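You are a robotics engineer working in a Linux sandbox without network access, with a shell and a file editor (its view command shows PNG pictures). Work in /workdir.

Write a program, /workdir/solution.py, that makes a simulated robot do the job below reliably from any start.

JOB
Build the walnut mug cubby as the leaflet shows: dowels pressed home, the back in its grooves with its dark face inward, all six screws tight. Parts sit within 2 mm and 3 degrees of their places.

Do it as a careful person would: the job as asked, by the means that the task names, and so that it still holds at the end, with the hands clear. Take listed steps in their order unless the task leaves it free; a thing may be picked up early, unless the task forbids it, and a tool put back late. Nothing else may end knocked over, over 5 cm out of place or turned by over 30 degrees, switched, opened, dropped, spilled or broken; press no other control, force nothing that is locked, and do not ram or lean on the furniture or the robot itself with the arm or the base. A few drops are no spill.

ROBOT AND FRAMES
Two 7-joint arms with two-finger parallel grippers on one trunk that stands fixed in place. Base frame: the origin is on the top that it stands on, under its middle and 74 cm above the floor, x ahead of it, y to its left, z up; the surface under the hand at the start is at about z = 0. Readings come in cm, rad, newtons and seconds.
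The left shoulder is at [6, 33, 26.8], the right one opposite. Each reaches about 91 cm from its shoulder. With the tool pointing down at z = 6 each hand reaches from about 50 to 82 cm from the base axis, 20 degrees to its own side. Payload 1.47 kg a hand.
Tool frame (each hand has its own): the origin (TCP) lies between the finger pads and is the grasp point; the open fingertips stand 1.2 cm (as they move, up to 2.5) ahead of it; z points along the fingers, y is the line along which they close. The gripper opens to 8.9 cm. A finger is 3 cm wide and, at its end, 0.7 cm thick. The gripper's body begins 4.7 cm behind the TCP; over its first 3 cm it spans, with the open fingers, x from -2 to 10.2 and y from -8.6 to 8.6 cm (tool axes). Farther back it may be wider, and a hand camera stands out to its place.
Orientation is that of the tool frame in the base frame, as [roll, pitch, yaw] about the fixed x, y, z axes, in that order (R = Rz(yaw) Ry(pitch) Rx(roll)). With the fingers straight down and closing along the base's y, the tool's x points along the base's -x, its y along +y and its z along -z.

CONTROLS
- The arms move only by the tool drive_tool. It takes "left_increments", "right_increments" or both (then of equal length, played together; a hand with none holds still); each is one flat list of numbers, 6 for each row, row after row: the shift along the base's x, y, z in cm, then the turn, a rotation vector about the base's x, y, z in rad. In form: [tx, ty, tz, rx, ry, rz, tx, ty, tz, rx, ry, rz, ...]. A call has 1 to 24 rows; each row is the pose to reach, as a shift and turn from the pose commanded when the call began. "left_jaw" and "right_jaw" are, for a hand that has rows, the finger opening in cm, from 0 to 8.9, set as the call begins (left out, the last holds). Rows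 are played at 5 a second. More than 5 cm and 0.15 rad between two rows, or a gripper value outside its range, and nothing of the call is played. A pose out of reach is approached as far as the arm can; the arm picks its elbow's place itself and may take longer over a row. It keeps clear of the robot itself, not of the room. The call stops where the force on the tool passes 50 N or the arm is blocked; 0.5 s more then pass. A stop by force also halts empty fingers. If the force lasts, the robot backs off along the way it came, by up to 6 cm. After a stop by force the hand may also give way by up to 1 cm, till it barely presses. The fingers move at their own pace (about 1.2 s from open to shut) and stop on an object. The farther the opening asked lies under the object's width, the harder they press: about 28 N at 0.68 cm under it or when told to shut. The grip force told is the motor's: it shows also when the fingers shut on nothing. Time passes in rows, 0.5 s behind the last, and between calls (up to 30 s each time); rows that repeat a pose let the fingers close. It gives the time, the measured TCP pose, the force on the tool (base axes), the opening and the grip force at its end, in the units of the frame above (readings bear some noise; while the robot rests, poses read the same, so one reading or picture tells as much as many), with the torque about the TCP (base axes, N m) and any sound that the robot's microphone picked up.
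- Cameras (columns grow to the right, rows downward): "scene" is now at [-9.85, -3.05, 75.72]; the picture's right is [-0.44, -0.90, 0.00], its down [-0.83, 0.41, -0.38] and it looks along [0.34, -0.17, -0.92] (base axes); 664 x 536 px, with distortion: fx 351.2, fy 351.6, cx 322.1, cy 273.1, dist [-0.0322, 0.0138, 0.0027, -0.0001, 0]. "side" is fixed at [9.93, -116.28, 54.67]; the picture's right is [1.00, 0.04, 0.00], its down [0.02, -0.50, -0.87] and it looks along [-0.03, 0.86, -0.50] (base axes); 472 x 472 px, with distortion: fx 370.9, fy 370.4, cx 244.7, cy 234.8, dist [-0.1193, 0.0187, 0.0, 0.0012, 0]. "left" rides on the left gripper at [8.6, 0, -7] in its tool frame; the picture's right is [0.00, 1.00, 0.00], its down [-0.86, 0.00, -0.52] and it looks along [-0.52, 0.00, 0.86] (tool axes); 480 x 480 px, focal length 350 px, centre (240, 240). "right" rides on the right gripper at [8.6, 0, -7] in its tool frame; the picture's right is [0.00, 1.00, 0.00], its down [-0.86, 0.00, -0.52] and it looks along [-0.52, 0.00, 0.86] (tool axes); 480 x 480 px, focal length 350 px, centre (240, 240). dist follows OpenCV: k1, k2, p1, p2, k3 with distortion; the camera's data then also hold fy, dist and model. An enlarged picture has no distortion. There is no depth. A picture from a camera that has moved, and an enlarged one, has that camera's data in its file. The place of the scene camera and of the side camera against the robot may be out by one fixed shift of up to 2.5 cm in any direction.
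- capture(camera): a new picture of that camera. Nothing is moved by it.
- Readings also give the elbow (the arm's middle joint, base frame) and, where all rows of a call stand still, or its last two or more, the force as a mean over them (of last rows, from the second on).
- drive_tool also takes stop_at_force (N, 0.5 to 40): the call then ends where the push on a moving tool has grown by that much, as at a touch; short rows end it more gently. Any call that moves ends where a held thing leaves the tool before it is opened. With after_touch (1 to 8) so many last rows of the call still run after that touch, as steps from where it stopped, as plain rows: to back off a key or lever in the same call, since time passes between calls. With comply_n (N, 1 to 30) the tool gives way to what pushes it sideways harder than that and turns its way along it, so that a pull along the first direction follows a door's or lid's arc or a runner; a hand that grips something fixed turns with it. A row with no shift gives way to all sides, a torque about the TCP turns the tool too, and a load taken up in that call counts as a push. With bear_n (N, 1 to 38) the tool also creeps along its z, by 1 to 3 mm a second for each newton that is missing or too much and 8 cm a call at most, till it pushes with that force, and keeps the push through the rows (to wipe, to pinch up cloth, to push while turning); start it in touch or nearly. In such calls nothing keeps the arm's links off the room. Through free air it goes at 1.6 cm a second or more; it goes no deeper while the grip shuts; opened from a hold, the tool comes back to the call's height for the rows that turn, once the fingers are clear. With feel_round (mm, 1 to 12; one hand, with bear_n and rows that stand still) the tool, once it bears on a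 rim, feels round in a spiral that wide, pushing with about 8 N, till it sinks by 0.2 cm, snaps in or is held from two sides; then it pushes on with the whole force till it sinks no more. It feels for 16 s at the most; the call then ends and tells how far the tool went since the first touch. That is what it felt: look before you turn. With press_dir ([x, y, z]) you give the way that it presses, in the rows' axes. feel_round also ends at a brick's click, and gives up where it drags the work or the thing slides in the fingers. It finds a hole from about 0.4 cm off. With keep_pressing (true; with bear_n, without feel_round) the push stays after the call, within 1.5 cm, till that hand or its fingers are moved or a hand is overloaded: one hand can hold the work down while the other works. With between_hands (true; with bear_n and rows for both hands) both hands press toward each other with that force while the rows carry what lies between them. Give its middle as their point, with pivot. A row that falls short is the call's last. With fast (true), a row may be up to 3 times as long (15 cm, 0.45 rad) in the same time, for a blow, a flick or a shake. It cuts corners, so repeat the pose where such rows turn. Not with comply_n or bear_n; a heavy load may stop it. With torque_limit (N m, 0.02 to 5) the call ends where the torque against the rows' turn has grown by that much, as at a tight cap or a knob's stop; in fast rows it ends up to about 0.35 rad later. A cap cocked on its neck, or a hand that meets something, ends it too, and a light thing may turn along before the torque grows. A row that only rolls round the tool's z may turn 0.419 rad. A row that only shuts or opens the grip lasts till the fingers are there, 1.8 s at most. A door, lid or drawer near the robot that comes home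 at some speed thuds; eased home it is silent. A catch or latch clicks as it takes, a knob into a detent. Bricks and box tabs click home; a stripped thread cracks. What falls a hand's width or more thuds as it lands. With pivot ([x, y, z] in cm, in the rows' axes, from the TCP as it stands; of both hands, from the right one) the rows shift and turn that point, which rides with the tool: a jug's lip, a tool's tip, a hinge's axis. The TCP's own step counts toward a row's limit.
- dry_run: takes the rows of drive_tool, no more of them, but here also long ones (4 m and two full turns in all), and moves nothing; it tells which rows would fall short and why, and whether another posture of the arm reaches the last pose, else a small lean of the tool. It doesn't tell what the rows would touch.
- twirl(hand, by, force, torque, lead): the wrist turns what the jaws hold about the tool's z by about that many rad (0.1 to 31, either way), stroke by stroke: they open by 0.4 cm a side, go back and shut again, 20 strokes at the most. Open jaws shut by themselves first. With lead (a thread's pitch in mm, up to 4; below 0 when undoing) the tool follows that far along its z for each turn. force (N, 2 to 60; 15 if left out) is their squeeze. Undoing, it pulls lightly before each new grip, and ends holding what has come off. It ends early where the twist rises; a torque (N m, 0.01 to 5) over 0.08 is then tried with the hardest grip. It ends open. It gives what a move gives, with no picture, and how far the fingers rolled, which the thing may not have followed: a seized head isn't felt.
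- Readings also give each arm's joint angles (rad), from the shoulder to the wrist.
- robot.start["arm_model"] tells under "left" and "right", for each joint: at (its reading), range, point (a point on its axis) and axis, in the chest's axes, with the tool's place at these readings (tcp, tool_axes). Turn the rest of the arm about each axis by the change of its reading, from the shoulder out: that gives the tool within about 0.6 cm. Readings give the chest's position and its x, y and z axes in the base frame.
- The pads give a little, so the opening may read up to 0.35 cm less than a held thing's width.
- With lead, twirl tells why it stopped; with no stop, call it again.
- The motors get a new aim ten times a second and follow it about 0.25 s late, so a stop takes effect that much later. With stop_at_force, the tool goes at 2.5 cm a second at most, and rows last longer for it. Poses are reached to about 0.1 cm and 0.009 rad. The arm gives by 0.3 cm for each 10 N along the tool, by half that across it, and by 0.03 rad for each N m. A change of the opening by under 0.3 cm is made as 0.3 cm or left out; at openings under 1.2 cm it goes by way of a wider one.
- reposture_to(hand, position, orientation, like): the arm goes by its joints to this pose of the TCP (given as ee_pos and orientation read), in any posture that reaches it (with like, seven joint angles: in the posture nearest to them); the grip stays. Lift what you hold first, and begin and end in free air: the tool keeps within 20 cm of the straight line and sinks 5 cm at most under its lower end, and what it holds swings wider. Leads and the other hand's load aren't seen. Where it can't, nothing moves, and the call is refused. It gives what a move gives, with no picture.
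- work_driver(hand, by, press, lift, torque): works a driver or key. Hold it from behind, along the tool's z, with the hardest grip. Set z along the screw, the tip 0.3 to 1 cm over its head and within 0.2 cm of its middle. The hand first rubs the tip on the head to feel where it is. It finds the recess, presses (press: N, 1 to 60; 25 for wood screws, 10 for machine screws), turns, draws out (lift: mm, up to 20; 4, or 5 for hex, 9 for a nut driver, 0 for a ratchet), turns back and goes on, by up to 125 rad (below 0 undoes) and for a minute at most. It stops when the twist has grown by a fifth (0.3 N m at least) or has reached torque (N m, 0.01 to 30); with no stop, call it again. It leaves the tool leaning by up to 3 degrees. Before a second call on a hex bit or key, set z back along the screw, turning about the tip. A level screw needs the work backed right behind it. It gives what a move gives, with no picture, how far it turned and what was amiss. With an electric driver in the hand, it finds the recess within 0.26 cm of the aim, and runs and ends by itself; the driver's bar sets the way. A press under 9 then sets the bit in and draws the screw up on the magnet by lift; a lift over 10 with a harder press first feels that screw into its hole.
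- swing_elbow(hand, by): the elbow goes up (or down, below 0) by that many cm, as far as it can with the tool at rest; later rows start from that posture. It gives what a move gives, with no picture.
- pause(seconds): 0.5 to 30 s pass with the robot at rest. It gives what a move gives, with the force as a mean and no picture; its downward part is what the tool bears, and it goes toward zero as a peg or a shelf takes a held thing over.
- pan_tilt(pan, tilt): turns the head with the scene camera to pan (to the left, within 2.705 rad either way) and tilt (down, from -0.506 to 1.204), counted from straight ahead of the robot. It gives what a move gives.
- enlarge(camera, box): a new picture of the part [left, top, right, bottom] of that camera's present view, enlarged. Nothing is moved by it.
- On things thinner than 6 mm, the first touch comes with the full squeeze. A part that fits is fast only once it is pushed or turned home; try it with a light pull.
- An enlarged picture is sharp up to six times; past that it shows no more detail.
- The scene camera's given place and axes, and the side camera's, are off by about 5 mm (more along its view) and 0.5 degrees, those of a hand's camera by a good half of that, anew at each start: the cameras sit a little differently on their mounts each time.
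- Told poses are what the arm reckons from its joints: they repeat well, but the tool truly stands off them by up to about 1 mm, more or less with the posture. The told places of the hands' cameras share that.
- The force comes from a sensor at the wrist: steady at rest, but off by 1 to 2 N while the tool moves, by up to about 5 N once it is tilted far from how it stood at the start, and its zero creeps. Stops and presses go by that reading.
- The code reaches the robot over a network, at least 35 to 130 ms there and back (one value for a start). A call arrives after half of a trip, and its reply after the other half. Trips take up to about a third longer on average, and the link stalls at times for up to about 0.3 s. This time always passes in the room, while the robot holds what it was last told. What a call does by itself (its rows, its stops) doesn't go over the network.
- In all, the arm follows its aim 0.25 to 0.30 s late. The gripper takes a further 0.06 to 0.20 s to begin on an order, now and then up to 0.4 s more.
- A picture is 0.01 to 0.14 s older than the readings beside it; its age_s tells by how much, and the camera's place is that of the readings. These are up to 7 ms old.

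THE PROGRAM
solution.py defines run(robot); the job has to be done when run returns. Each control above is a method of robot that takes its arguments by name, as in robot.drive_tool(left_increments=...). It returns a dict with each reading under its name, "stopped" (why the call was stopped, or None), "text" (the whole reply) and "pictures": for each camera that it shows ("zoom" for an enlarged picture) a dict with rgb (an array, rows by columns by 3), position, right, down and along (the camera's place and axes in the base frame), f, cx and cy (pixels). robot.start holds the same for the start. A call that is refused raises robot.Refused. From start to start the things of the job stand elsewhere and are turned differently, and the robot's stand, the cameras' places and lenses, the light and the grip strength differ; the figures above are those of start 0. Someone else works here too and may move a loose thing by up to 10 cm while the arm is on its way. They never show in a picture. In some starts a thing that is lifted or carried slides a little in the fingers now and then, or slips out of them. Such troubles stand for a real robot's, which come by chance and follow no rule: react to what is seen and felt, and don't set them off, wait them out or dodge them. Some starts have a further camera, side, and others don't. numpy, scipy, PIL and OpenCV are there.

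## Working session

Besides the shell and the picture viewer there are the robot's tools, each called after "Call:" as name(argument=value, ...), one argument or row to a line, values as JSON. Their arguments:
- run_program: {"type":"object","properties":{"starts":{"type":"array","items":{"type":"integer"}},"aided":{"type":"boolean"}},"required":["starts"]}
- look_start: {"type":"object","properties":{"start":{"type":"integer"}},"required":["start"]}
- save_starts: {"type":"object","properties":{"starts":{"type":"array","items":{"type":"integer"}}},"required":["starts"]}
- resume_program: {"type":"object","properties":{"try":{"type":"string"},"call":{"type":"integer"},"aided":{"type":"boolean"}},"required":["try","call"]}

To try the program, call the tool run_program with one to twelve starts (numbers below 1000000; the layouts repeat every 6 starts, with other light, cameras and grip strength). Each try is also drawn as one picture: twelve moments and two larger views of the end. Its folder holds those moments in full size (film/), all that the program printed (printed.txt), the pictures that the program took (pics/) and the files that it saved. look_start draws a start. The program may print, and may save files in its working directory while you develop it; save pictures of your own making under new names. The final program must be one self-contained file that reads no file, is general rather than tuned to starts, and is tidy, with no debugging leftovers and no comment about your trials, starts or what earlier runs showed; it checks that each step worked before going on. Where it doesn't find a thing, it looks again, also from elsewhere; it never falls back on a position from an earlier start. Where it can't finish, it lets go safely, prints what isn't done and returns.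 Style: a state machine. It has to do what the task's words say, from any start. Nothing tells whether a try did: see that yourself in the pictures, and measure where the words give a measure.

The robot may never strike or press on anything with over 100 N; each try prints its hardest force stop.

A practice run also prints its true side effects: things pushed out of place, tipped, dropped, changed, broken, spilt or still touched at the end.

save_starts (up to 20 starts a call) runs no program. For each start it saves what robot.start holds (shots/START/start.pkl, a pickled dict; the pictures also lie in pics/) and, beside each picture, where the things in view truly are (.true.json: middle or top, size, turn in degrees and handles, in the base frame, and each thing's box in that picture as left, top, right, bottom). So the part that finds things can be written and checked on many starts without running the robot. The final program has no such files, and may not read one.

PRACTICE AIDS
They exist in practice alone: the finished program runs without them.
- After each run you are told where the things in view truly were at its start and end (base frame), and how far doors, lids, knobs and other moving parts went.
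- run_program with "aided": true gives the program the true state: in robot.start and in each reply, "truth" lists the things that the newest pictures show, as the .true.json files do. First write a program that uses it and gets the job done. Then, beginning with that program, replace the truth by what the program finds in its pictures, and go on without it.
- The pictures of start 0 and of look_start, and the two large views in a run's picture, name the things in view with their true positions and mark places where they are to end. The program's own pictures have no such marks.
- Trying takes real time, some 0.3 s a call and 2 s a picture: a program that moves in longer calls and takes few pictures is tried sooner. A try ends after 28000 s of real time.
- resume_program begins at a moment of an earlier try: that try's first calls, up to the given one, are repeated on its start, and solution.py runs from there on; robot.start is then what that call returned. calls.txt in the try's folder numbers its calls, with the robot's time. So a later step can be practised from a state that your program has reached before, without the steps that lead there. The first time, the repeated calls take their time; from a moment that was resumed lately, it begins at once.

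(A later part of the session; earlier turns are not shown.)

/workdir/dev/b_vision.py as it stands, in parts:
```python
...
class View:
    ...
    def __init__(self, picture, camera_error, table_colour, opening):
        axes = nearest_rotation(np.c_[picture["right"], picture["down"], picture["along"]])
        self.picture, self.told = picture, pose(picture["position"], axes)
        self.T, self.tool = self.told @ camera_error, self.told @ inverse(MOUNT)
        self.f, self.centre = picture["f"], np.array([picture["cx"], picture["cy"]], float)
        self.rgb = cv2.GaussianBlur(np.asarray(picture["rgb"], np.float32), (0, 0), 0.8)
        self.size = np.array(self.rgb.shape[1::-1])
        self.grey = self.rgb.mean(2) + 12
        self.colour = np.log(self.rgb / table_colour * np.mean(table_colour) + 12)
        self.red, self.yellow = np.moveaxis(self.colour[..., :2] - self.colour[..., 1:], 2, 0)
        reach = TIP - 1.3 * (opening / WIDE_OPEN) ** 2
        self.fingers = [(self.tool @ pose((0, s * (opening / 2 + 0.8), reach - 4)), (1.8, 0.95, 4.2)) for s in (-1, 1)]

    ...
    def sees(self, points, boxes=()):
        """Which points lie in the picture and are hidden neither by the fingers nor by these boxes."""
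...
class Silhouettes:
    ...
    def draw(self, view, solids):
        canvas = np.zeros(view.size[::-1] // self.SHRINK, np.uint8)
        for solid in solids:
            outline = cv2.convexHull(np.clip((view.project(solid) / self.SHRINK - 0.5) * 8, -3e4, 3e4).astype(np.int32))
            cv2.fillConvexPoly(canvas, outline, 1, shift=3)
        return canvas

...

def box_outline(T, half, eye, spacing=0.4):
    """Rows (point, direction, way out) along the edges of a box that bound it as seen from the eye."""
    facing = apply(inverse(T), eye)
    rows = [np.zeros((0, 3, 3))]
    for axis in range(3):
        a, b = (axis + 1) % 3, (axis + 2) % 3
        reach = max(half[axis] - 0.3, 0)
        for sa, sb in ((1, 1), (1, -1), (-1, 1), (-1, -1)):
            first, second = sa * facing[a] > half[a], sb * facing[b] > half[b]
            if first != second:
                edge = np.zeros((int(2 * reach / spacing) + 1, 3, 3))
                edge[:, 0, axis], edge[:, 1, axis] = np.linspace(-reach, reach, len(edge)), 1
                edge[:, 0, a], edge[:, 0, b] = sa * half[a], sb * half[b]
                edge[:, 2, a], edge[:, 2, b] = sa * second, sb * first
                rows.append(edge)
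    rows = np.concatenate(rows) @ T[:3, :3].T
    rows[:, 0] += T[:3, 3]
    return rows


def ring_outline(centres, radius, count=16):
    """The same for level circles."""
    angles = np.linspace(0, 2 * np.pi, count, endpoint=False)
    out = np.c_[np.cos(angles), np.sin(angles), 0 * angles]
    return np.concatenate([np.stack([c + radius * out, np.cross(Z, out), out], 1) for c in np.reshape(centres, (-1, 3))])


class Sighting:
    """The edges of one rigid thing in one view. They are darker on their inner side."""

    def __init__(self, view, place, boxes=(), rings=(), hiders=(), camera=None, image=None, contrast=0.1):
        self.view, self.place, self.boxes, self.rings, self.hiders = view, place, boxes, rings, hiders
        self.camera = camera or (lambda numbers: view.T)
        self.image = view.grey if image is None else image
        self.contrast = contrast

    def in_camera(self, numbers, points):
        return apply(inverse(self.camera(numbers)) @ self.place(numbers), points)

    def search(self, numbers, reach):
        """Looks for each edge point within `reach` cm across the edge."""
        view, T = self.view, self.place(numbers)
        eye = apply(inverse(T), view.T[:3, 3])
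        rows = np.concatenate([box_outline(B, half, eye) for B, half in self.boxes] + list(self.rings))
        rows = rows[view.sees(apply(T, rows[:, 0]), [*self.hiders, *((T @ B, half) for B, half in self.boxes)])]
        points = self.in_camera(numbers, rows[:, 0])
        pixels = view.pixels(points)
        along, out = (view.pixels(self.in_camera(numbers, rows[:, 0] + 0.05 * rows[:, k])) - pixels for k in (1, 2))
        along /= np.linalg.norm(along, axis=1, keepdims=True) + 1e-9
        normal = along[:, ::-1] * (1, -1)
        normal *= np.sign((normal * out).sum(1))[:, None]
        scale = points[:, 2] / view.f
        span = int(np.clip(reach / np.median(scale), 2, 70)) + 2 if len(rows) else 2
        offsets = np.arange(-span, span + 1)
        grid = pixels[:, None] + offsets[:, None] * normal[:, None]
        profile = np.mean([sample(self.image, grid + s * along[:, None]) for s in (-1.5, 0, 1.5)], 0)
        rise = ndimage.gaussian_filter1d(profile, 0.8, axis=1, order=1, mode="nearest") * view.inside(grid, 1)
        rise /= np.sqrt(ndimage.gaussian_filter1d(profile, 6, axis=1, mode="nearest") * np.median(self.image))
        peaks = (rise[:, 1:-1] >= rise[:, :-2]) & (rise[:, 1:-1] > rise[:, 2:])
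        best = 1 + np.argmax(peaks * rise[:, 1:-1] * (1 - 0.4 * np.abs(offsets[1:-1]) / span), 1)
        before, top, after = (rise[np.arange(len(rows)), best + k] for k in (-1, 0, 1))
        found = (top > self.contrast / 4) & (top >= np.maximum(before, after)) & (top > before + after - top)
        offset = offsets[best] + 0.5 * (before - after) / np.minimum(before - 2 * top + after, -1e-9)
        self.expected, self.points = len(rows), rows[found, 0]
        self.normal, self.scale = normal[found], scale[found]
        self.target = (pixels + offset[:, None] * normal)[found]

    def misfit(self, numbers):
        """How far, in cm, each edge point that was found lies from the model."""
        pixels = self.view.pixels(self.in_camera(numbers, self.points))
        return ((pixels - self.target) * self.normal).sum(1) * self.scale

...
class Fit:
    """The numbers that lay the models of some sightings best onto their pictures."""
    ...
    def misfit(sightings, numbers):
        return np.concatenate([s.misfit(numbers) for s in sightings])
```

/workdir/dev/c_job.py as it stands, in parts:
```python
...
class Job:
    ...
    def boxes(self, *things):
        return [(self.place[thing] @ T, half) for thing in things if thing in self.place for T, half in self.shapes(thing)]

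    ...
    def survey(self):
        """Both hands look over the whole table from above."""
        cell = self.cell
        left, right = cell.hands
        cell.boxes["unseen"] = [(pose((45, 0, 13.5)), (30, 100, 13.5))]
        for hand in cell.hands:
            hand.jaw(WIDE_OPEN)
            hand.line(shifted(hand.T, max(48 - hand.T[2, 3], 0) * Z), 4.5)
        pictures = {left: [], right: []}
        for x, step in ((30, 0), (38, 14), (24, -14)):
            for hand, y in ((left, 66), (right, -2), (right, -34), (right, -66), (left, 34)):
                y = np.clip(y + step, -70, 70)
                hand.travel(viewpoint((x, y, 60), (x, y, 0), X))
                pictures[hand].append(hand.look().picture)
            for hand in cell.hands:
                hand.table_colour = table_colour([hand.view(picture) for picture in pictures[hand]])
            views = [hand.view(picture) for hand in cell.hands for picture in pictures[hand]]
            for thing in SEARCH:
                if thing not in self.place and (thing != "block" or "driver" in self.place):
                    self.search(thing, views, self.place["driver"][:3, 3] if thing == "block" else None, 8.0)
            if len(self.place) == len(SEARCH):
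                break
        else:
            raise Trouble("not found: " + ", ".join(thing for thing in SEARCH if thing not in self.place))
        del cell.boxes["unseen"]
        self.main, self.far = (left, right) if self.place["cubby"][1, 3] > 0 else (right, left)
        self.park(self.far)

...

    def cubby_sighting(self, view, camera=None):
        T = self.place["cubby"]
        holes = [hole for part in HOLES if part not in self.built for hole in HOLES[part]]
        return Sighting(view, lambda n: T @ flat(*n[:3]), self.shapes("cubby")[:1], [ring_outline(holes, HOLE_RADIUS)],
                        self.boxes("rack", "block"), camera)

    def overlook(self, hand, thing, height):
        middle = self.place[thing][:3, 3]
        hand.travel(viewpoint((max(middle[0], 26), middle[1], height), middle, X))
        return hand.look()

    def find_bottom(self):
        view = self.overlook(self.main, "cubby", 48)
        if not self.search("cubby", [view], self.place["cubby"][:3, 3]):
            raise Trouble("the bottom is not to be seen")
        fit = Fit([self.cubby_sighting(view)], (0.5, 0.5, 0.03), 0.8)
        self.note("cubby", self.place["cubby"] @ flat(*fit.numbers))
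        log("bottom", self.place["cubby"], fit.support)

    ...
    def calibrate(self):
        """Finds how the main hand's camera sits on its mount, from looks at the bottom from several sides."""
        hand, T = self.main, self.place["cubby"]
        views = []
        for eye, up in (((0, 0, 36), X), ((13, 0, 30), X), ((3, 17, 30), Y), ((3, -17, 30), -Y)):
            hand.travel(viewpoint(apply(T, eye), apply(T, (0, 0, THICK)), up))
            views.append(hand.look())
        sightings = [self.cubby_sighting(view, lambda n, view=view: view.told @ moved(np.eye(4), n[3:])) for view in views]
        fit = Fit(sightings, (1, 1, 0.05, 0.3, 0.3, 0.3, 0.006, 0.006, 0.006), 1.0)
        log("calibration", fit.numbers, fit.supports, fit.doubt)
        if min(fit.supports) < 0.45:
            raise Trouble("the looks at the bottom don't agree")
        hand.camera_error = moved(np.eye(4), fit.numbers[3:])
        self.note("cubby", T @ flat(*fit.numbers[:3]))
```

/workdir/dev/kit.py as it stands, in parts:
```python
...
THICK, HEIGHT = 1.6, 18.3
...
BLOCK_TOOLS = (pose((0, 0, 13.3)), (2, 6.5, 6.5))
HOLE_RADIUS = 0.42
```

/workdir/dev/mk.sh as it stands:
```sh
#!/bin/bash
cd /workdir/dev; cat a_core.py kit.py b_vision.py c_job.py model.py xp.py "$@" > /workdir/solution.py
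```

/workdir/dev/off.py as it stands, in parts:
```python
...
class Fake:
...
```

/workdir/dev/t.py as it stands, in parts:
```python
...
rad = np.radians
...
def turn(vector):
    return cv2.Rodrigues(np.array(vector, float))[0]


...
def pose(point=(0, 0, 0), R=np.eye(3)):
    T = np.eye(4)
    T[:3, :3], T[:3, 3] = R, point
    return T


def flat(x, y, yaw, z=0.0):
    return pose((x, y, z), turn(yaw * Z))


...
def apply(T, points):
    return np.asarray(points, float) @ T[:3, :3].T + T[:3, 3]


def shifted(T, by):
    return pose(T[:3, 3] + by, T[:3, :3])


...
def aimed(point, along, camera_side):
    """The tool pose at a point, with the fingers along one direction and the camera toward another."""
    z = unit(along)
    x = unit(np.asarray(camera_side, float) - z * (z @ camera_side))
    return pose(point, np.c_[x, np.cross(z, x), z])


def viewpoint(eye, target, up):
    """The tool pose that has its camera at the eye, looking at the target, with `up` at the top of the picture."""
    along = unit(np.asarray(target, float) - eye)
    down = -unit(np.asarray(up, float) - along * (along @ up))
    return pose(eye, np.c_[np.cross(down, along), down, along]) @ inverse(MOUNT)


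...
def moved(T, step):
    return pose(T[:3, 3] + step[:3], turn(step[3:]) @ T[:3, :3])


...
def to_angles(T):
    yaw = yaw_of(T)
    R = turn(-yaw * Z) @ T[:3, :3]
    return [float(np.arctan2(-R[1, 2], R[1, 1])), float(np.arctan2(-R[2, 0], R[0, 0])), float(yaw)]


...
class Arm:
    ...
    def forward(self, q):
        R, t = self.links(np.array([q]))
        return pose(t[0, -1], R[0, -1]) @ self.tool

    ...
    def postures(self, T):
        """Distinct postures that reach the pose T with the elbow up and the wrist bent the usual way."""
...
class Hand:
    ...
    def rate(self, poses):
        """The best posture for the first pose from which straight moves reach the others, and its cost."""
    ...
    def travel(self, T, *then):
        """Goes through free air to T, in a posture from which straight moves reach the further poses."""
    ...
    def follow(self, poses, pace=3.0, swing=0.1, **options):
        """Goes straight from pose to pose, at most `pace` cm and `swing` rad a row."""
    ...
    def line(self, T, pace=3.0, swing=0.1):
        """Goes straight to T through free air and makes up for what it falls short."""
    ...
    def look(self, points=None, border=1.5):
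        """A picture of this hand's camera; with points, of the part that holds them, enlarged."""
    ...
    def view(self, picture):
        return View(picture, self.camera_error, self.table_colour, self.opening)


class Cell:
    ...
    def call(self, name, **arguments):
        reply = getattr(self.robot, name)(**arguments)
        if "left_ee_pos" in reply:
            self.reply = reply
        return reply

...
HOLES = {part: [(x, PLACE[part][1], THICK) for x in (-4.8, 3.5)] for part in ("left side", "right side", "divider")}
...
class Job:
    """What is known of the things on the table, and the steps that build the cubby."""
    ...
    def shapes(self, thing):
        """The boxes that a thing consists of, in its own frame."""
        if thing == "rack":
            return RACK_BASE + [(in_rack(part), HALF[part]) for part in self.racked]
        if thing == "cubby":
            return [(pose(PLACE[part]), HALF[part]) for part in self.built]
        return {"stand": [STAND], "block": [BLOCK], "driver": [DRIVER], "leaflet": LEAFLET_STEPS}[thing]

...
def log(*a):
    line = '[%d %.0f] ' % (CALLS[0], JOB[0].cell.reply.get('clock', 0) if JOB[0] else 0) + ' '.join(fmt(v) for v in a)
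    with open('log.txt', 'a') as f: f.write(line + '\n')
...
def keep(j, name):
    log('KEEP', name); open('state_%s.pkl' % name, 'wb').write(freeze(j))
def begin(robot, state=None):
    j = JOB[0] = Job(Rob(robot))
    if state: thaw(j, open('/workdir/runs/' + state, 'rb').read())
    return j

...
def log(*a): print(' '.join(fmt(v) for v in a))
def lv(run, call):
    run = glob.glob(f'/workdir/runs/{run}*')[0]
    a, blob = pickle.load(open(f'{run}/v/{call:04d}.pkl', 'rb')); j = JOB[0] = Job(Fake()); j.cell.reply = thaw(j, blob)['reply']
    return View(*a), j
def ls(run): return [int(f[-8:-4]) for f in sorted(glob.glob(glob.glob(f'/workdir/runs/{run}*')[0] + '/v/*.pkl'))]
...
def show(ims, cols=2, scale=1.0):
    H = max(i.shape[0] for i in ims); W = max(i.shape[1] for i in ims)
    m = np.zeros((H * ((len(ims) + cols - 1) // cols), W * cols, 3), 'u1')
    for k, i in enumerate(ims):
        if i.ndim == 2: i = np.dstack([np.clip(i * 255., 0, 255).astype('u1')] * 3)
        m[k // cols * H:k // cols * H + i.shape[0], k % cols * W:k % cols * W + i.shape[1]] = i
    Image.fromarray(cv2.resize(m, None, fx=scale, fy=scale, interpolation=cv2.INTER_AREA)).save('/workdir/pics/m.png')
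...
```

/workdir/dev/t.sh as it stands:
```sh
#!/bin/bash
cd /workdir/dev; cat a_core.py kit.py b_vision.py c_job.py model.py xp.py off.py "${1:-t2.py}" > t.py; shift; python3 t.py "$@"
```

View /workdir/pics/m.png

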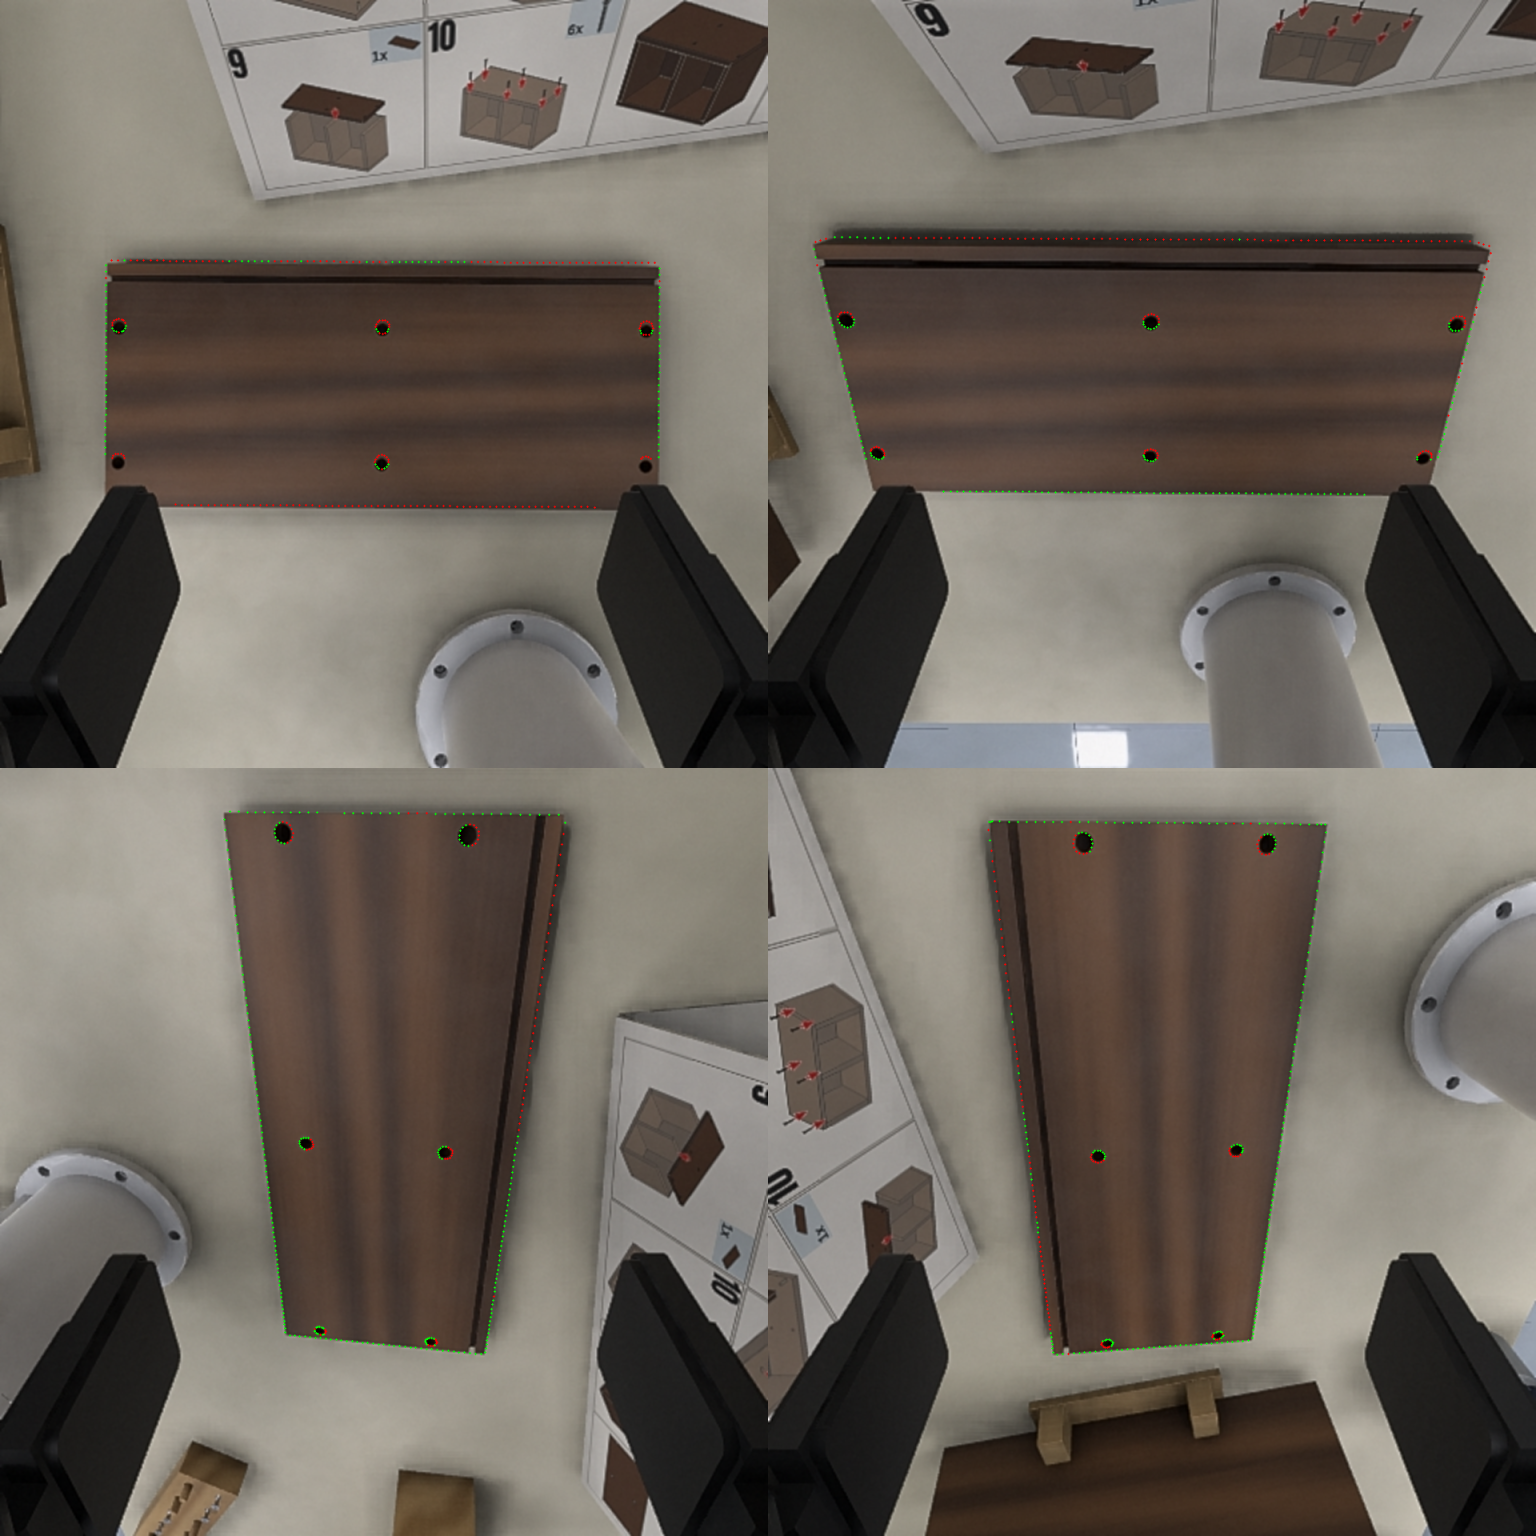

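```bash
cd /workdir/dev; python3 - <<'EOF'
s=open('b_vision.py').read()
s=s.replace('''        self.grey = self.rgb.mean(2) + 12
        self.colour = np.log(self.rgb / table_colour * np.mean(table_colour) + 12)
        self.red, self.yellow = np.moveaxis(self.colour[..., :2] - self.colour[..., 1:], 2, 0)
''','''        colour = self.rgb / table_colour * np.mean(table_colour) + 12
        self.grey = colour.mean(2)
        self.red, self.yellow = np.moveaxis(np.log(colour[..., :2] / colour[..., 1:]), 2, 0)
        self.unwooden = 2.5 * (colour[..., 1] - colour[..., 0])
''')
s=s.replace('''        rise /= np.sqrt(ndimage.gaussian_filter1d(profile, 6, axis=1, mode="nearest") * np.median(self.image))
''','')
s=s.replace("contrast=0.1):","contrast=8.0):")
open('b_vision.py','w').write(s)
EOF
cat > t2.py <<'EOF'
holes = np.concatenate(list(HOLES.values()))
for run in ('016_start0','016_start5'):
    ks = ls(run); ks = ks[-4:] if run[-1]=='0' else ks[-10:-6]; V = [lv(run, k)[0] for k in ks]; j = JOB[0]; T = j.place['cubby']
    cam = lambda view: (lambda n: view.told @ moved(np.eye(4), n[3:9]))
    sp = [1, 1, 0.05, 0.3, 0.3, 0.3, 0.006, 0.006, 0.006]
    E = [Sighting(v, lambda n: T @ flat(*n[:3]), j.shapes('cubby'), camera=cam(v), image=v.unwooden) for v in V]
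    H = [Sighting(v, lambda n: T @ flat(*n[:3]), (), [ring_outline(holes, .45)], camera=cam(v)) for v in V]
    k = [1,1,57.3,1,1,1,57.3,57.3,57.3]
    f = Fit(E, sp, 1.0); print('edges', f.numbers*k, np.array(f.supports), [np.median(s.misfit(f.numbers)).round(3) for s in E])
    g = Fit(H, sp, .3, f.numbers*0+[*f.numbers[:3],0,0,0,0,0,0]); print('holes', g.numbers*k, np.array(g.supports), [np.median(s.misfit(g.numbers)).round(3) for s in H])
    for h in holes:
        S = [Sighting(v, lambda n: T @ flat(*f.numbers[:3]) @ pose((n[0], n[1], 0)), (), [ring_outline(h, .45)], camera=lambda n, v=v: cam(v)(f.numbers)) for v in V]
        q = Fit(S, (1,1), .3); print(h, q.numbers, np.median(Fit.misfit(S, q.numbers)).round(3), np.array(q.supports))
    if run[-1]=='0': show(draw(E, f.numbers), 2, .6)
EOF
./t.sh
```

```text
edges [-0.017  0.249 -0.079 -0.096  0.038 -0.056 -0.082 -0.104  0.164] [0.278 0.578 0.971 0.98 ] [np.float64(-0.004), np.float64(0.003), np.float64(0.008), np.float64(0.006)]
holes [-0.078  0.254 -0.035 -0.025  0.011 -0.006  0.001 -0.054 -0.003] [0.392 0.432 0.438 0.458] [np.float64(0.103), np.float64(0.08), np.float64(0.06), np.float64(0.061)]
[-4.8 16.2  1.6] [0.028 0.021] 0.107 [0.    0.375 0.375 0.375]
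[ 3.5 16.2  1.6] [0.017 0.058] 0.071 [0.375 0.438 0.438 0.5  ]
[ -4.8 -16.2   1.6] [0.025 0.01 ] 0.124 [0.    0.111 0.25  0.438]
[  3.5 -16.2   1.6] [-0.027  0.018] 0.101 [0.438 0.375 0.25  0.375]
[-4.8  0.   1.6] [0.003 0.097] 0.11 [0.312 0.375 0.375 0.375]
[3.5 0.  1.6] [-0.035  0.092] 0.102 [0.438 0.375 0.375 0.375]
edges [ 0.015 -0.304 -0.164  0.18  -0.058 -0.18  -0.084  0.208  0.085] [0.866 0.537 0.988 0.698] [np.float64(-0.004), np.float64(0.015), np.float64(0.0), np.float64(0.008)]
holes [-0.017 -0.357 -0.133  0.096  0.005  0.025  0.045  0.135  0.023] [0.382 0.391 0.458 0.417] [np.float64(0.116), np.float64(0.099), np.float64(0.072), np.float64(0.068)]
[-4.8 16.2  1.6] [0.025 0.027] 0.103 [0.    0.    0.312 0.625]
[ 3.5 16.2  1.6] [ 0.089 -0.01 ] 0.079 [0.438 0.375 0.438 0.5  ]
[ -4.8 -16.2   1.6] [-0.006 -0.02 ] 0.136 [0.222 0.438 0.25  0.125]
[  3.5 -16.2   1.6] [ 0.033 -0.031] 0.12 [0.312 0.375 0.25  0.125]
[-4.8  0.   1.6] [0.063 0.007] 0.124 [0.438 0.375 0.375 0.312]
[3.5 0.  1.6] [0.029 0.061] 0.111 [0.438 0.375 0.375 0.188]
```

View /workdir/pics/m.png

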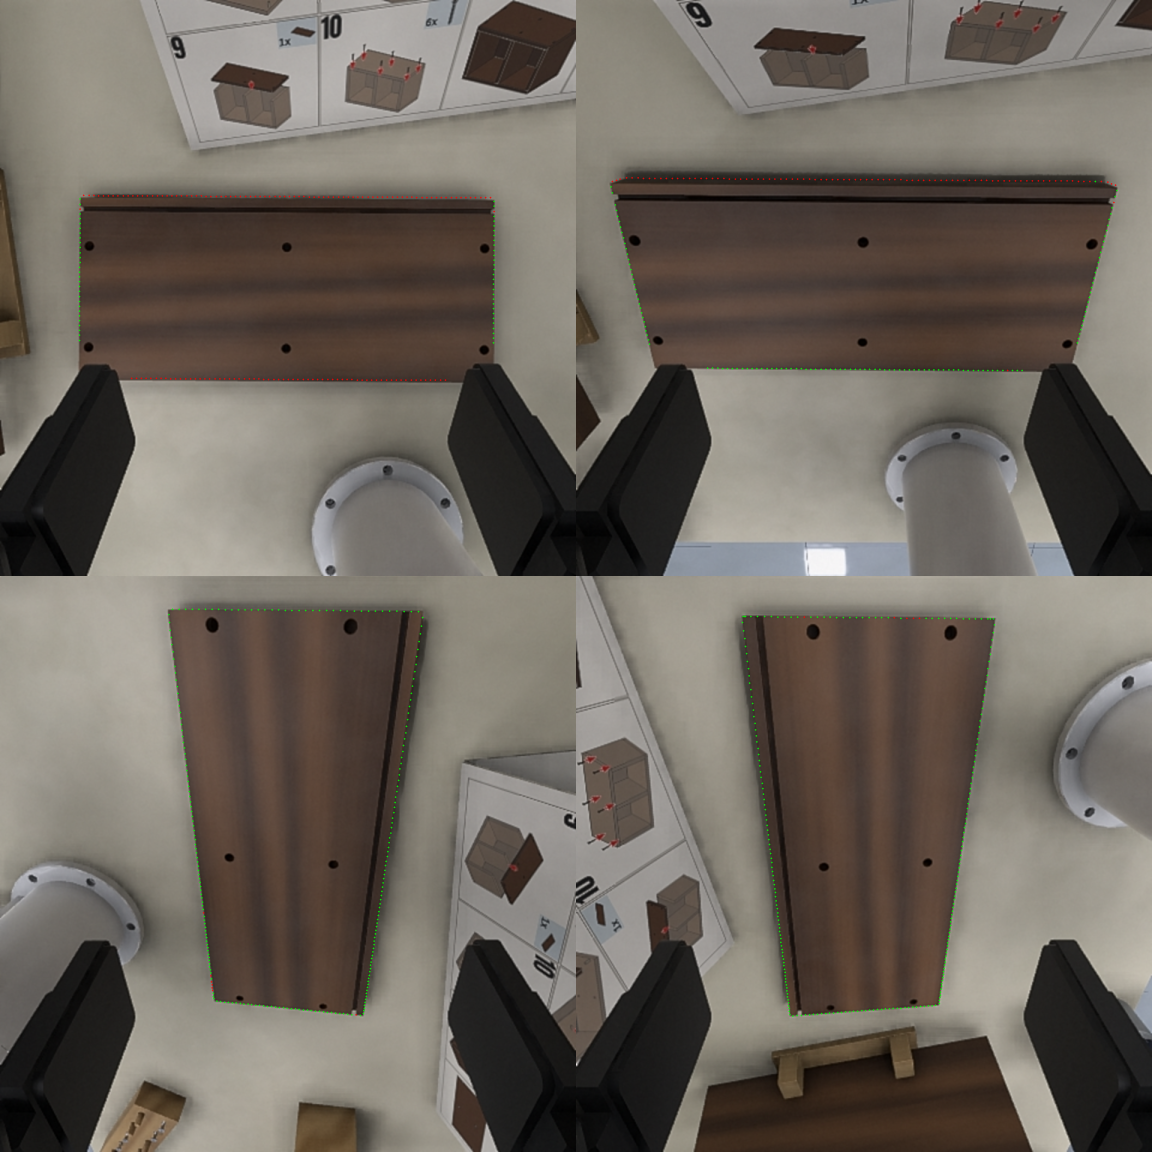

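```bash
cd /workdir/dev; python3 - <<'EOF'
s=open('b_vision.py').read()
a=s.index('def ring_outline'); b=s.index('    def in_camera(self')
s=s[:a]+'''def ring_outline(centres, radius):
    """The same for level circles."""
    angles = np.linspace(0, 2 * np.pi, RING, endpoint=False)
    out = np.c_[np.cos(angles), np.sin(angles), 0 * angles]
    rows = [np.stack([c + radius * out, np.cross(Z, out), out], 1) for c in np.reshape(centres, (-1, 3))]
    return np.concatenate([np.zeros((0, 3, 3)), *rows])


class Sighting:
    """The edges of one rigid thing in one view: the outline of its boxes, or else its round spots.

    `place` gives the thing's pose from the numbers that are sought. The image is lower inside the edges."""

    def __init__(self, view, place, boxes=(), hiders=(), rings=None, image=None, camera=None, contrast=8.0):
        self.view, self.place, self.boxes, self.hiders, self.rings = view, place, boxes, hiders, rings
        self.image = image if image is not None else view.unwooden if rings is None else view.grey
        self.camera = camera or (lambda numbers: view.T)
        self.contrast = contrast

'''+s[b:]
s=s.replace('''        rows = np.concatenate([box_outline(B, half, eye) for B, half in self.boxes] + list(self.rings))
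        rows = rows[view.sees(apply(T, rows[:, 0]), [*self.hiders, *((T @ B, half) for B, half in self.boxes)])]
''','''        rows = np.concatenate([box_outline(B, half, eye) for B, half in self.boxes]) if self.rings is None else self.rings
        seen = view.sees(apply(T, rows[:, 0]), [*self.hiders, *((T @ B, half) for B, half in self.boxes)])
        if self.rings is not None:
            seen, reach = np.repeat(seen.reshape(-1, RING).all(1), RING), min(reach, 0.5)
        rows = rows[seen]
''')
s=s.replace('''        self.expected, self.points = len(rows), rows[found, 0]
''','''        if self.rings is not None and len(rows):
            swell = np.median((offset * scale).reshape(-1, 2, RING // 2).mean(1), 1)
            offset -= np.repeat(np.clip(swell, -0.08, 0.08), RING) / scale
        self.expected, self.points = len(rows), rows[found, 0]
''')
s=s.replace('''def box_outline(''','''RING = 16


def box_outline(''')
open('b_vision.py','w').write(s)
s=open('c_job.py').read()
a=s.index('    def cubby_sighting'); b=s.index('    def overlook')
s=s[:a]+'''    def bottom_sightings(self, view, camera=None):
        """The bottom's outline and its free holes; the numbers are its shift and turn on the table."""
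        T, hiders = self.place["cubby"], self.boxes("rack", "block")
        holes = [hole for part in HOLES if part not in self.built for hole in HOLES[part]]
        return [Sighting(view, lambda n: T @ flat(*n[:3]), self.shapes("cubby")[:1], hiders, rings, camera=camera)
                for rings in (None, ring_outline(holes, HOLE_RADIUS))]

'''+s[b:]
s=s.replace("Fit([self.cubby_sighting(view)],","Fit(self.bottom_sightings(view),")
s=s.replace('''        sightings = [self.cubby_sighting(view, lambda n, view=view: view.told @ moved(np.eye(4), n[3:])) for view in views]
''','''        sightings = [sighting for view in views
                     for sighting in self.bottom_sightings(view, lambda n, v=view: v.told @ moved(np.eye(4), n[3:]))]
''').replace("if min(fit.supports) < 0.45:","if fit.support < 0.5:")
s=s.replace('''            hand.line(shifted(hand.T, max(48 - hand.T[2, 3], 0) * Z), 4.5)
''','''            hand.follow([shifted(hand.T, max(40 - hand.T[2, 3], 0) * Z)], 4.5)
''')
open('c_job.py','w').write(s)
EOF
sed -i 's/HOLE_RADIUS = 0.42/HOLE_RADIUS = 0.39/' kit.py
cat > e13.py <<'EOF'
def run(robot):
    j = begin(robot, '016_start5/state_ready.pkl'); c = j.cell; h = j.main; T = j.place['cubby']
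    for eye, up in (((0, 0, 36), X), ((13, 0, 30), X), ((3, 17, 30), Y), ((3, -17, 30), -Y), ((0, 0, 36), X), ((12, 0, 18), X), ((12, 12, 18), X)):
        h.travel(viewpoint(apply(T, eye), apply(T, (0, eye[1] * (eye[2] < 20), THICK)), up))
        for k in range(3):
            v = h.look(); f = Fit(j.bottom_sightings(v), (.5, .5, .03), .4)
            log(eye, v.picture['age_s'] if 'age_s' in v.picture else None, v.told[:3, 3], f.numbers * (1, 1, 57.3), f.supports)
            c.call('pause', seconds=.5)
EOF
./mk.sh e13.py
```

```text
(no output)
```

Call:
resume_program(
  try="016_start5",
  call=68,
)

```text
start 5: the program ran to its end; ended at 175 s after 53 calls; force stops 0; side effects: none; picture: runs/017_start5/film.png
truly, at the start (base frame, cm): cubby bottom middle [21.4, 25.7, 0.8], turned -96.0 degrees; cubby side middle [24.2, 73.5, 8.3], turned 17.0 degrees; cubby side middle [27.4, 63.0, 8.3], turned 17.0 degrees; cubby divider middle [25.8, 68.2, 7.7], turned 17.0 degrees; cubby back middle [28.9, 57.9, 10.5], turned 17.0 degrees; cubby top middle [22.5, 79.3, 8.3], turned 17.0 degrees; wooden dowel middle [11.6, -2.9, 3.0], turned -82.0 degrees; wooden dowel middle [12.0, -5.9, 3.0], turned -82.0 degrees; wooden dowel middle [13.3, -14.8, 3.0], turned -82.0 degrees; wooden dowel middle [13.8, -17.8, 3.0], turned -82.0 degrees; wooden dowel middle [15.4, -8.4, 3.0], turned -82.0 degrees; wooden dowel middle [15.9, -11.4, 3.0], turned -82.0 degrees; cross screwdriver middle [31.0, -5.9, 10.1], turned -90.0 degrees; electric cross screwdriver middle [30.9, -14.3, 15.9], turned -90.0 degrees; way bar (green end pushed in: it drives in; red: o middle [30.4, -14.3, 10.8], slid to 0.5 (shut -0.5, open 0.5); board holder middle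 [25.6, 68.7, 2.0], turned -73.0 degrees
truly, at the end (base frame, cm): cubby bottom middle [28.5, 23.4, 0.8], turned -89.0 degrees; cubby side middle [24.2, 73.5, 8.3], turned 17.0 degrees; cubby side middle [27.4, 63.0, 8.3], turned 17.0 degrees; cubby divider middle [25.8, 68.2, 7.7], turned 17.0 degrees; cubby back middle [28.9, 57.9, 10.5], turned 17.0 degrees; cubby top middle [22.5, 79.3, 8.3], turned 17.0 degrees; wooden dowel middle [11.6, -2.9, 3.0], turned -82.0 degrees; wooden dowel middle [12.0, -5.9, 3.0], turned -82.0 degrees; wooden dowel middle [13.3, -14.8, 3.0], turned -82.0 degrees; wooden dowel middle [13.8, -17.8, 3.0], turned -82.0 degrees; wooden dowel middle [15.4, -8.4, 3.0], turned -82.0 degrees; wooden dowel middle [15.9, -11.4, 3.0], turned -82.0 degrees; leaflet middle [54.7, 22.4, 13.3], turned -106.0 degrees; board holder middle [25.6, 68.7, 2.0], turned -73.0 degrees; electric cross screwdriver middle [30.9, -14.3, 15.9], turned -90.0 degrees; cross screwdriver middle [31.0, -5.9, 10.1], turned -90.0 degrees
truly, parts that move: way bar (green end pushed in: it drives in; red: o slides from -5 (shut) to 5 (open) mm: 5 at the start, 5 to 5 on the way, 5 at the end; electric cross screwdriver shaft turns from 0 (shut) to 360 (open) degrees: -0 at the start, -0 to -0 on the way, -0 at the end
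```

```bash
cd /workdir/runs; cat 017*/log.txt
```

```text
[71 128] (0, 0, 36) 0.036 [28.61 23.56 35.91] [-0.027  0.014 -0.042] [0.915 1.   ]
[73 129] (0, 0, 36) 0.043 [28.59 23.54 36.01] [-0.042 -0.016 -0.042] [0.943 1.   ]
[75 130] (0, 0, 36) 0.044 [28.59 23.54 36.01] [-0.041 -0.019 -0.038] [0.938 1.   ]
[79 135] (13, 0, 30) 0.022 [41.54 23.61 29.97] [-0.025 -0.021 -0.018] [0.537 1.   ]
[81 136] (13, 0, 30) 0.036 [41.53 23.62 30.  ] [-0.028 -0.025 -0.009] [0.491 1.   ]
[83 137] (13, 0, 30) 0.029 [41.53 23.62 30.  ] [-0.032 -0.025 -0.03 ] [0.528 1.   ]
[86 141] (3, 17, 30) 0.044 [31.49 40.64 29.99] [-0.03  -0.008 -0.022] [0.714 0.938]
[88 143] (3, 17, 30) 0.048 [31.46 40.62 29.92] [-0.059  0.006 -0.052] [0.762 0.938]
[90 144] (3, 17, 30) 0.038 [31.46 40.62 29.92] [-0.062 -0.001 -0.08 ] [0.774 0.938]
[93 151] (3, -17, 30) 0.02 [31.85  6.57 29.96] [-0.012 -0.083 -0.017] [0.74  0.802]
[95 152] (3, -17, 30) 0.047 [31.88  6.59 29.98] [-0.013 -0.086 -0.025] [0.707 0.771]
[97 153] (3, -17, 30) 0.043 [31.88  6.59 29.98] [-0.01  -0.083 -0.028] [0.764 0.76 ]
[101 159] (0, 0, 36) 0.031 [28.61 23.48 36.  ] [-0.051 -0.008 -0.001] [0.943 1.   ]
[103 160] (0, 0, 36) 0.024 [28.6  23.49 35.98] [-0.043 -0.017 -0.022] [0.943 1.   ]
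[105 162] (0, 0, 36) 0.048 [28.6  23.49 35.98] [-0.044 -0.017 -0.026] [0.924 1.   ]
[109 166] (12, 0, 18) 0.037 [40.59 23.61 17.94] [ 0.028 -0.052 -0.032] [0.877 1.   ]
[111 168] (12, 0, 18) 0.028 [40.59 23.61 17.98] [ 0.019 -0.056  0.003] [0.877 1.   ]
[113 169] (12, 0, 18) 0.021 [40.59 23.61 17.97] [ 0.027 -0.056 -0.036] [0.84 1.  ]
[116 171] (12, 12, 18) 0.045 [40.49 35.74 18.09] [ 0.068 -0.037  0.012] [0.857 1.   ]
[118 173] (12, 12, 18) 0.015 [40.5  35.71 18.  ] [ 0.043 -0.028 -0.022] [0.782 1.   ]
[120 174] (12, 12, 18) 0.018 [40.5  35.71 18.  ] [ 0.05  -0.032  0.005] [0.731 1.   ]
```

```bash
cd /workdir/dev; cat > t2.py <<'EOF'
ims=[]
for k in (72,74,77,81,83,85):
    v,j = lv('016_start5',k); ims.append(np.asarray(v.picture['rgb']))
show(ims,3,1)
EOF
./t.sh
```

```text
(no output)
```

View /workdir/pics/m.png

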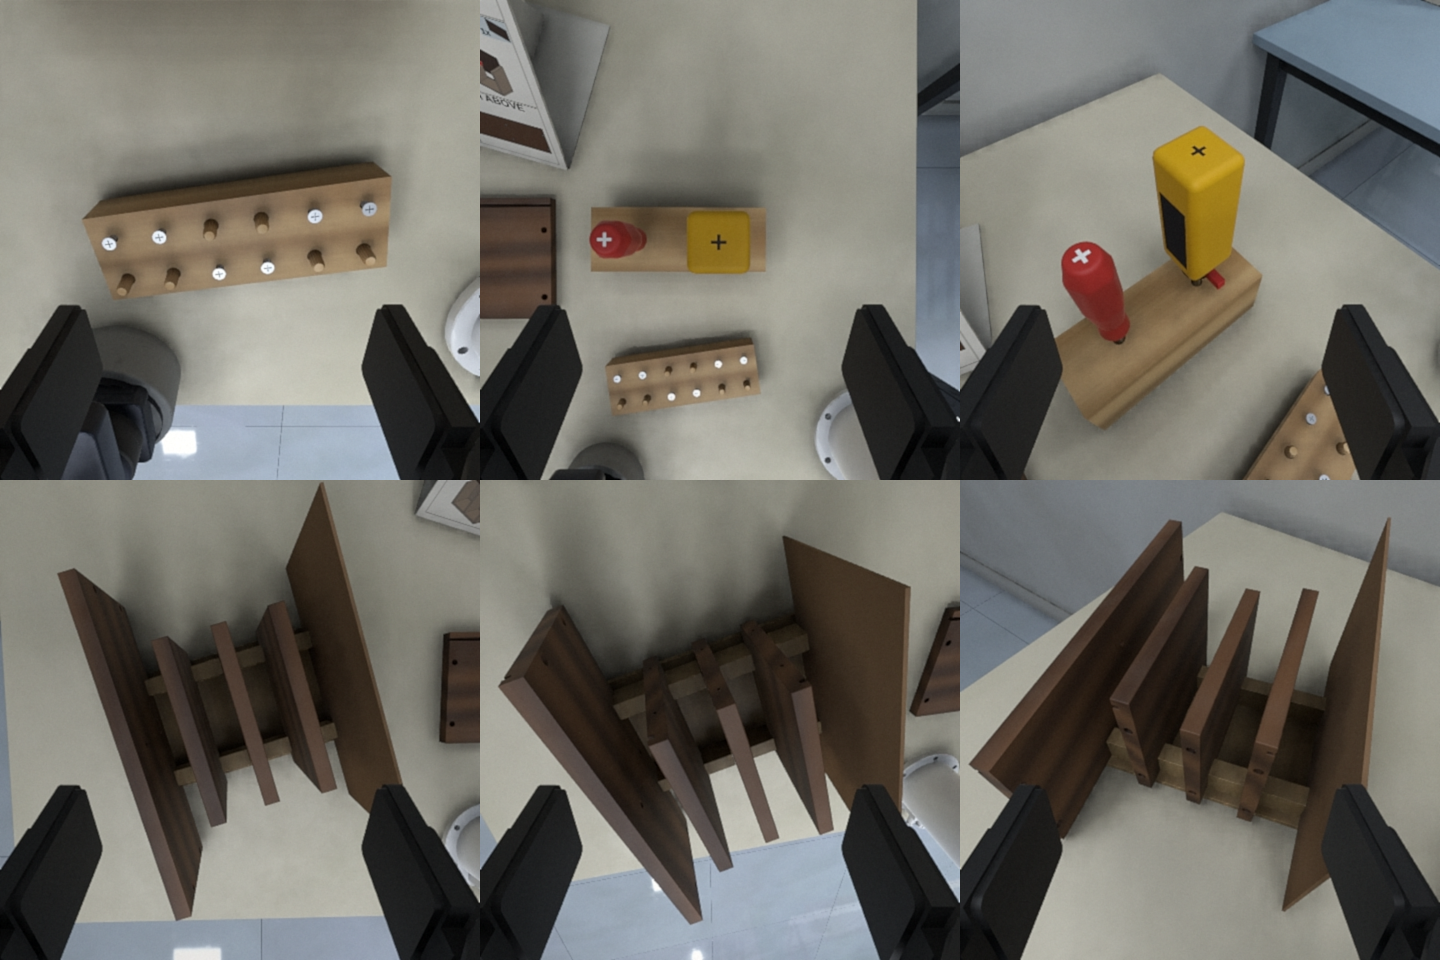

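```bash
cd /workdir/dev
cat > t2.py <<'EOF'
j = JOB[0] = Job(Fake(1)); L, R = j.cell.hands
def setq(h, q):
    T = h.arm.forward(q); r = dict(j.cell.reply); r[h.name + '_joint angles'] = q; r[h.name + '_ee_pos'] = T[:3, 3]; r[h.name + '_orientation'] = to_angles(T); r[h.name+'_opening']=2.0; j.cell.reply = r
park = np.array([0, -.5, 0, 1.8, 0, 1.6, 0.])
G1 = aimed((8.1, 0, 0), -X, Z); G2 = aimed((-1, 0, -7.65), Z, -X); G3 = aimed((1, 0, 8), -Z, X)
def ev(P, Ga, Gb, a, b):
    setq(a, park - [1, 0, 0, 0, 0, 0, 0]); setq(b, park - [1, 0, 0, 0, 0, 0, 0])
    qa, ca = a.rate([P @ Ga, P @ Ga @ pose((0, 0, -8))])
    if qa is None: return np.inf, None, None
    setq(a, qa); qb, cb = b.rate([P @ Gb @ pose((0, 0, -8)), P @ Gb])
    return ca + cb, qa, qb
def meet(c, heading):
    z = turn(rad(heading) * Z) @ X; x = turn(rad(90) * Z) @ z
    return pose(c, np.c_[x, np.cross(z, x), z])
for name, Ga, Gb, a, b, hs in (('one', G1, G2, L, R, (30, 45, 60, 75)), ('two', G2, G3, R, L, (60, 75, 90))):
    res = []
    for x in (36, 43, 50):
        for y in (-8, 0, 8):
            for h in hs:
                c, qa, qb = ev(meet((x, y, 42), h), Ga, Gb, a, b); res.append((round(c, 2), x, y, h, qa, qb))
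    res.sort(key=lambda r: r[0])
    for r in res[:6]: print(name, r[:4], r[4].round(2), r[5].round(2))
EOF
time ./t.sh
```

```text
one (np.float64(1.15), 50, -8, 75) [ 1.09 -0.3   0.    2.38 -1.99  0.94 -2.5 ] [-0.42 -0.26  0.    2.36  1.49  1.71 -0.53]
one (np.float64(1.2), 50, 0, 75) [ 0.93 -0.55  0.    2.57 -2.07  0.79 -2.48] [-0.16 -0.35  0.    2.44  1.62  1.48 -0.52]
one (np.float64(1.22), 50, -8, 60) [ 0.86 -0.41  0.    2.42 -2.45  0.55 -2.19] [-0.36 -0.67  0.    2.69  1.64  1.42 -0.45]
one (np.float64(1.23), 43, -8, 60) [ 1.05 -0.58  0.    2.57 -2.19  0.66 -2.4 ] [-0.54 -0.99  0.    2.87  1.57  1.58 -0.31]
one (np.float64(1.23), 43, 0, 75) [ 1.2  -0.71  0.    2.7  -1.86  1.   -2.64] [-0.21 -0.62  0.    2.65  1.59  1.52 -0.46]
one (np.float64(1.25), 36, 0, 75) [ 1.56 -0.77  0.    2.75 -1.68  1.32 -2.72] [-0.31 -0.94  0.    2.84  1.56  1.62 -0.33]
two (np.float64(0.97), 36, 0, 90) [ 0.03 -0.5   0.    2.57  1.58  1.55 -0.49] [-0.33 -0.53  0.    2.58  1.41  1.86  2.63]
two (np.float64(0.98), 43, -8, 75) [-0.2  -0.53  0.    2.59  1.6   1.52 -0.49] [-0.01  0.05  0.    2.04  1.44  1.8   2.61]
two (np.float64(0.98), 43, -8, 90) [-0.23 -0.21  0.    2.32  1.45  1.77 -0.54] [ 0.01 -0.31  0.    2.41  1.58  1.56  2.62]
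two (np.float64(0.98), 43, 0, 90) [ 0.02 -0.24  0.    2.35  1.58  1.55 -0.53] [-0.25 -0.28  0.    2.38  1.44  1.79  2.6 ]
two (np.float64(0.98), 50, -8, 90) [-0.19  0.01  0.    2.08  1.48  1.73 -0.53] [ 0.01 -0.08  0.    2.18  1.58  1.56  2.61]
two (np.float64(0.98), 50, 0, 90) [ 0.02 -0.01  0.    2.11  1.58  1.56 -0.52] [-0.21 -0.05  0.    2.15  1.47  1.75  2.61]
real	0m12.021s
user	0m11.321s
sys	0m0.402s
```

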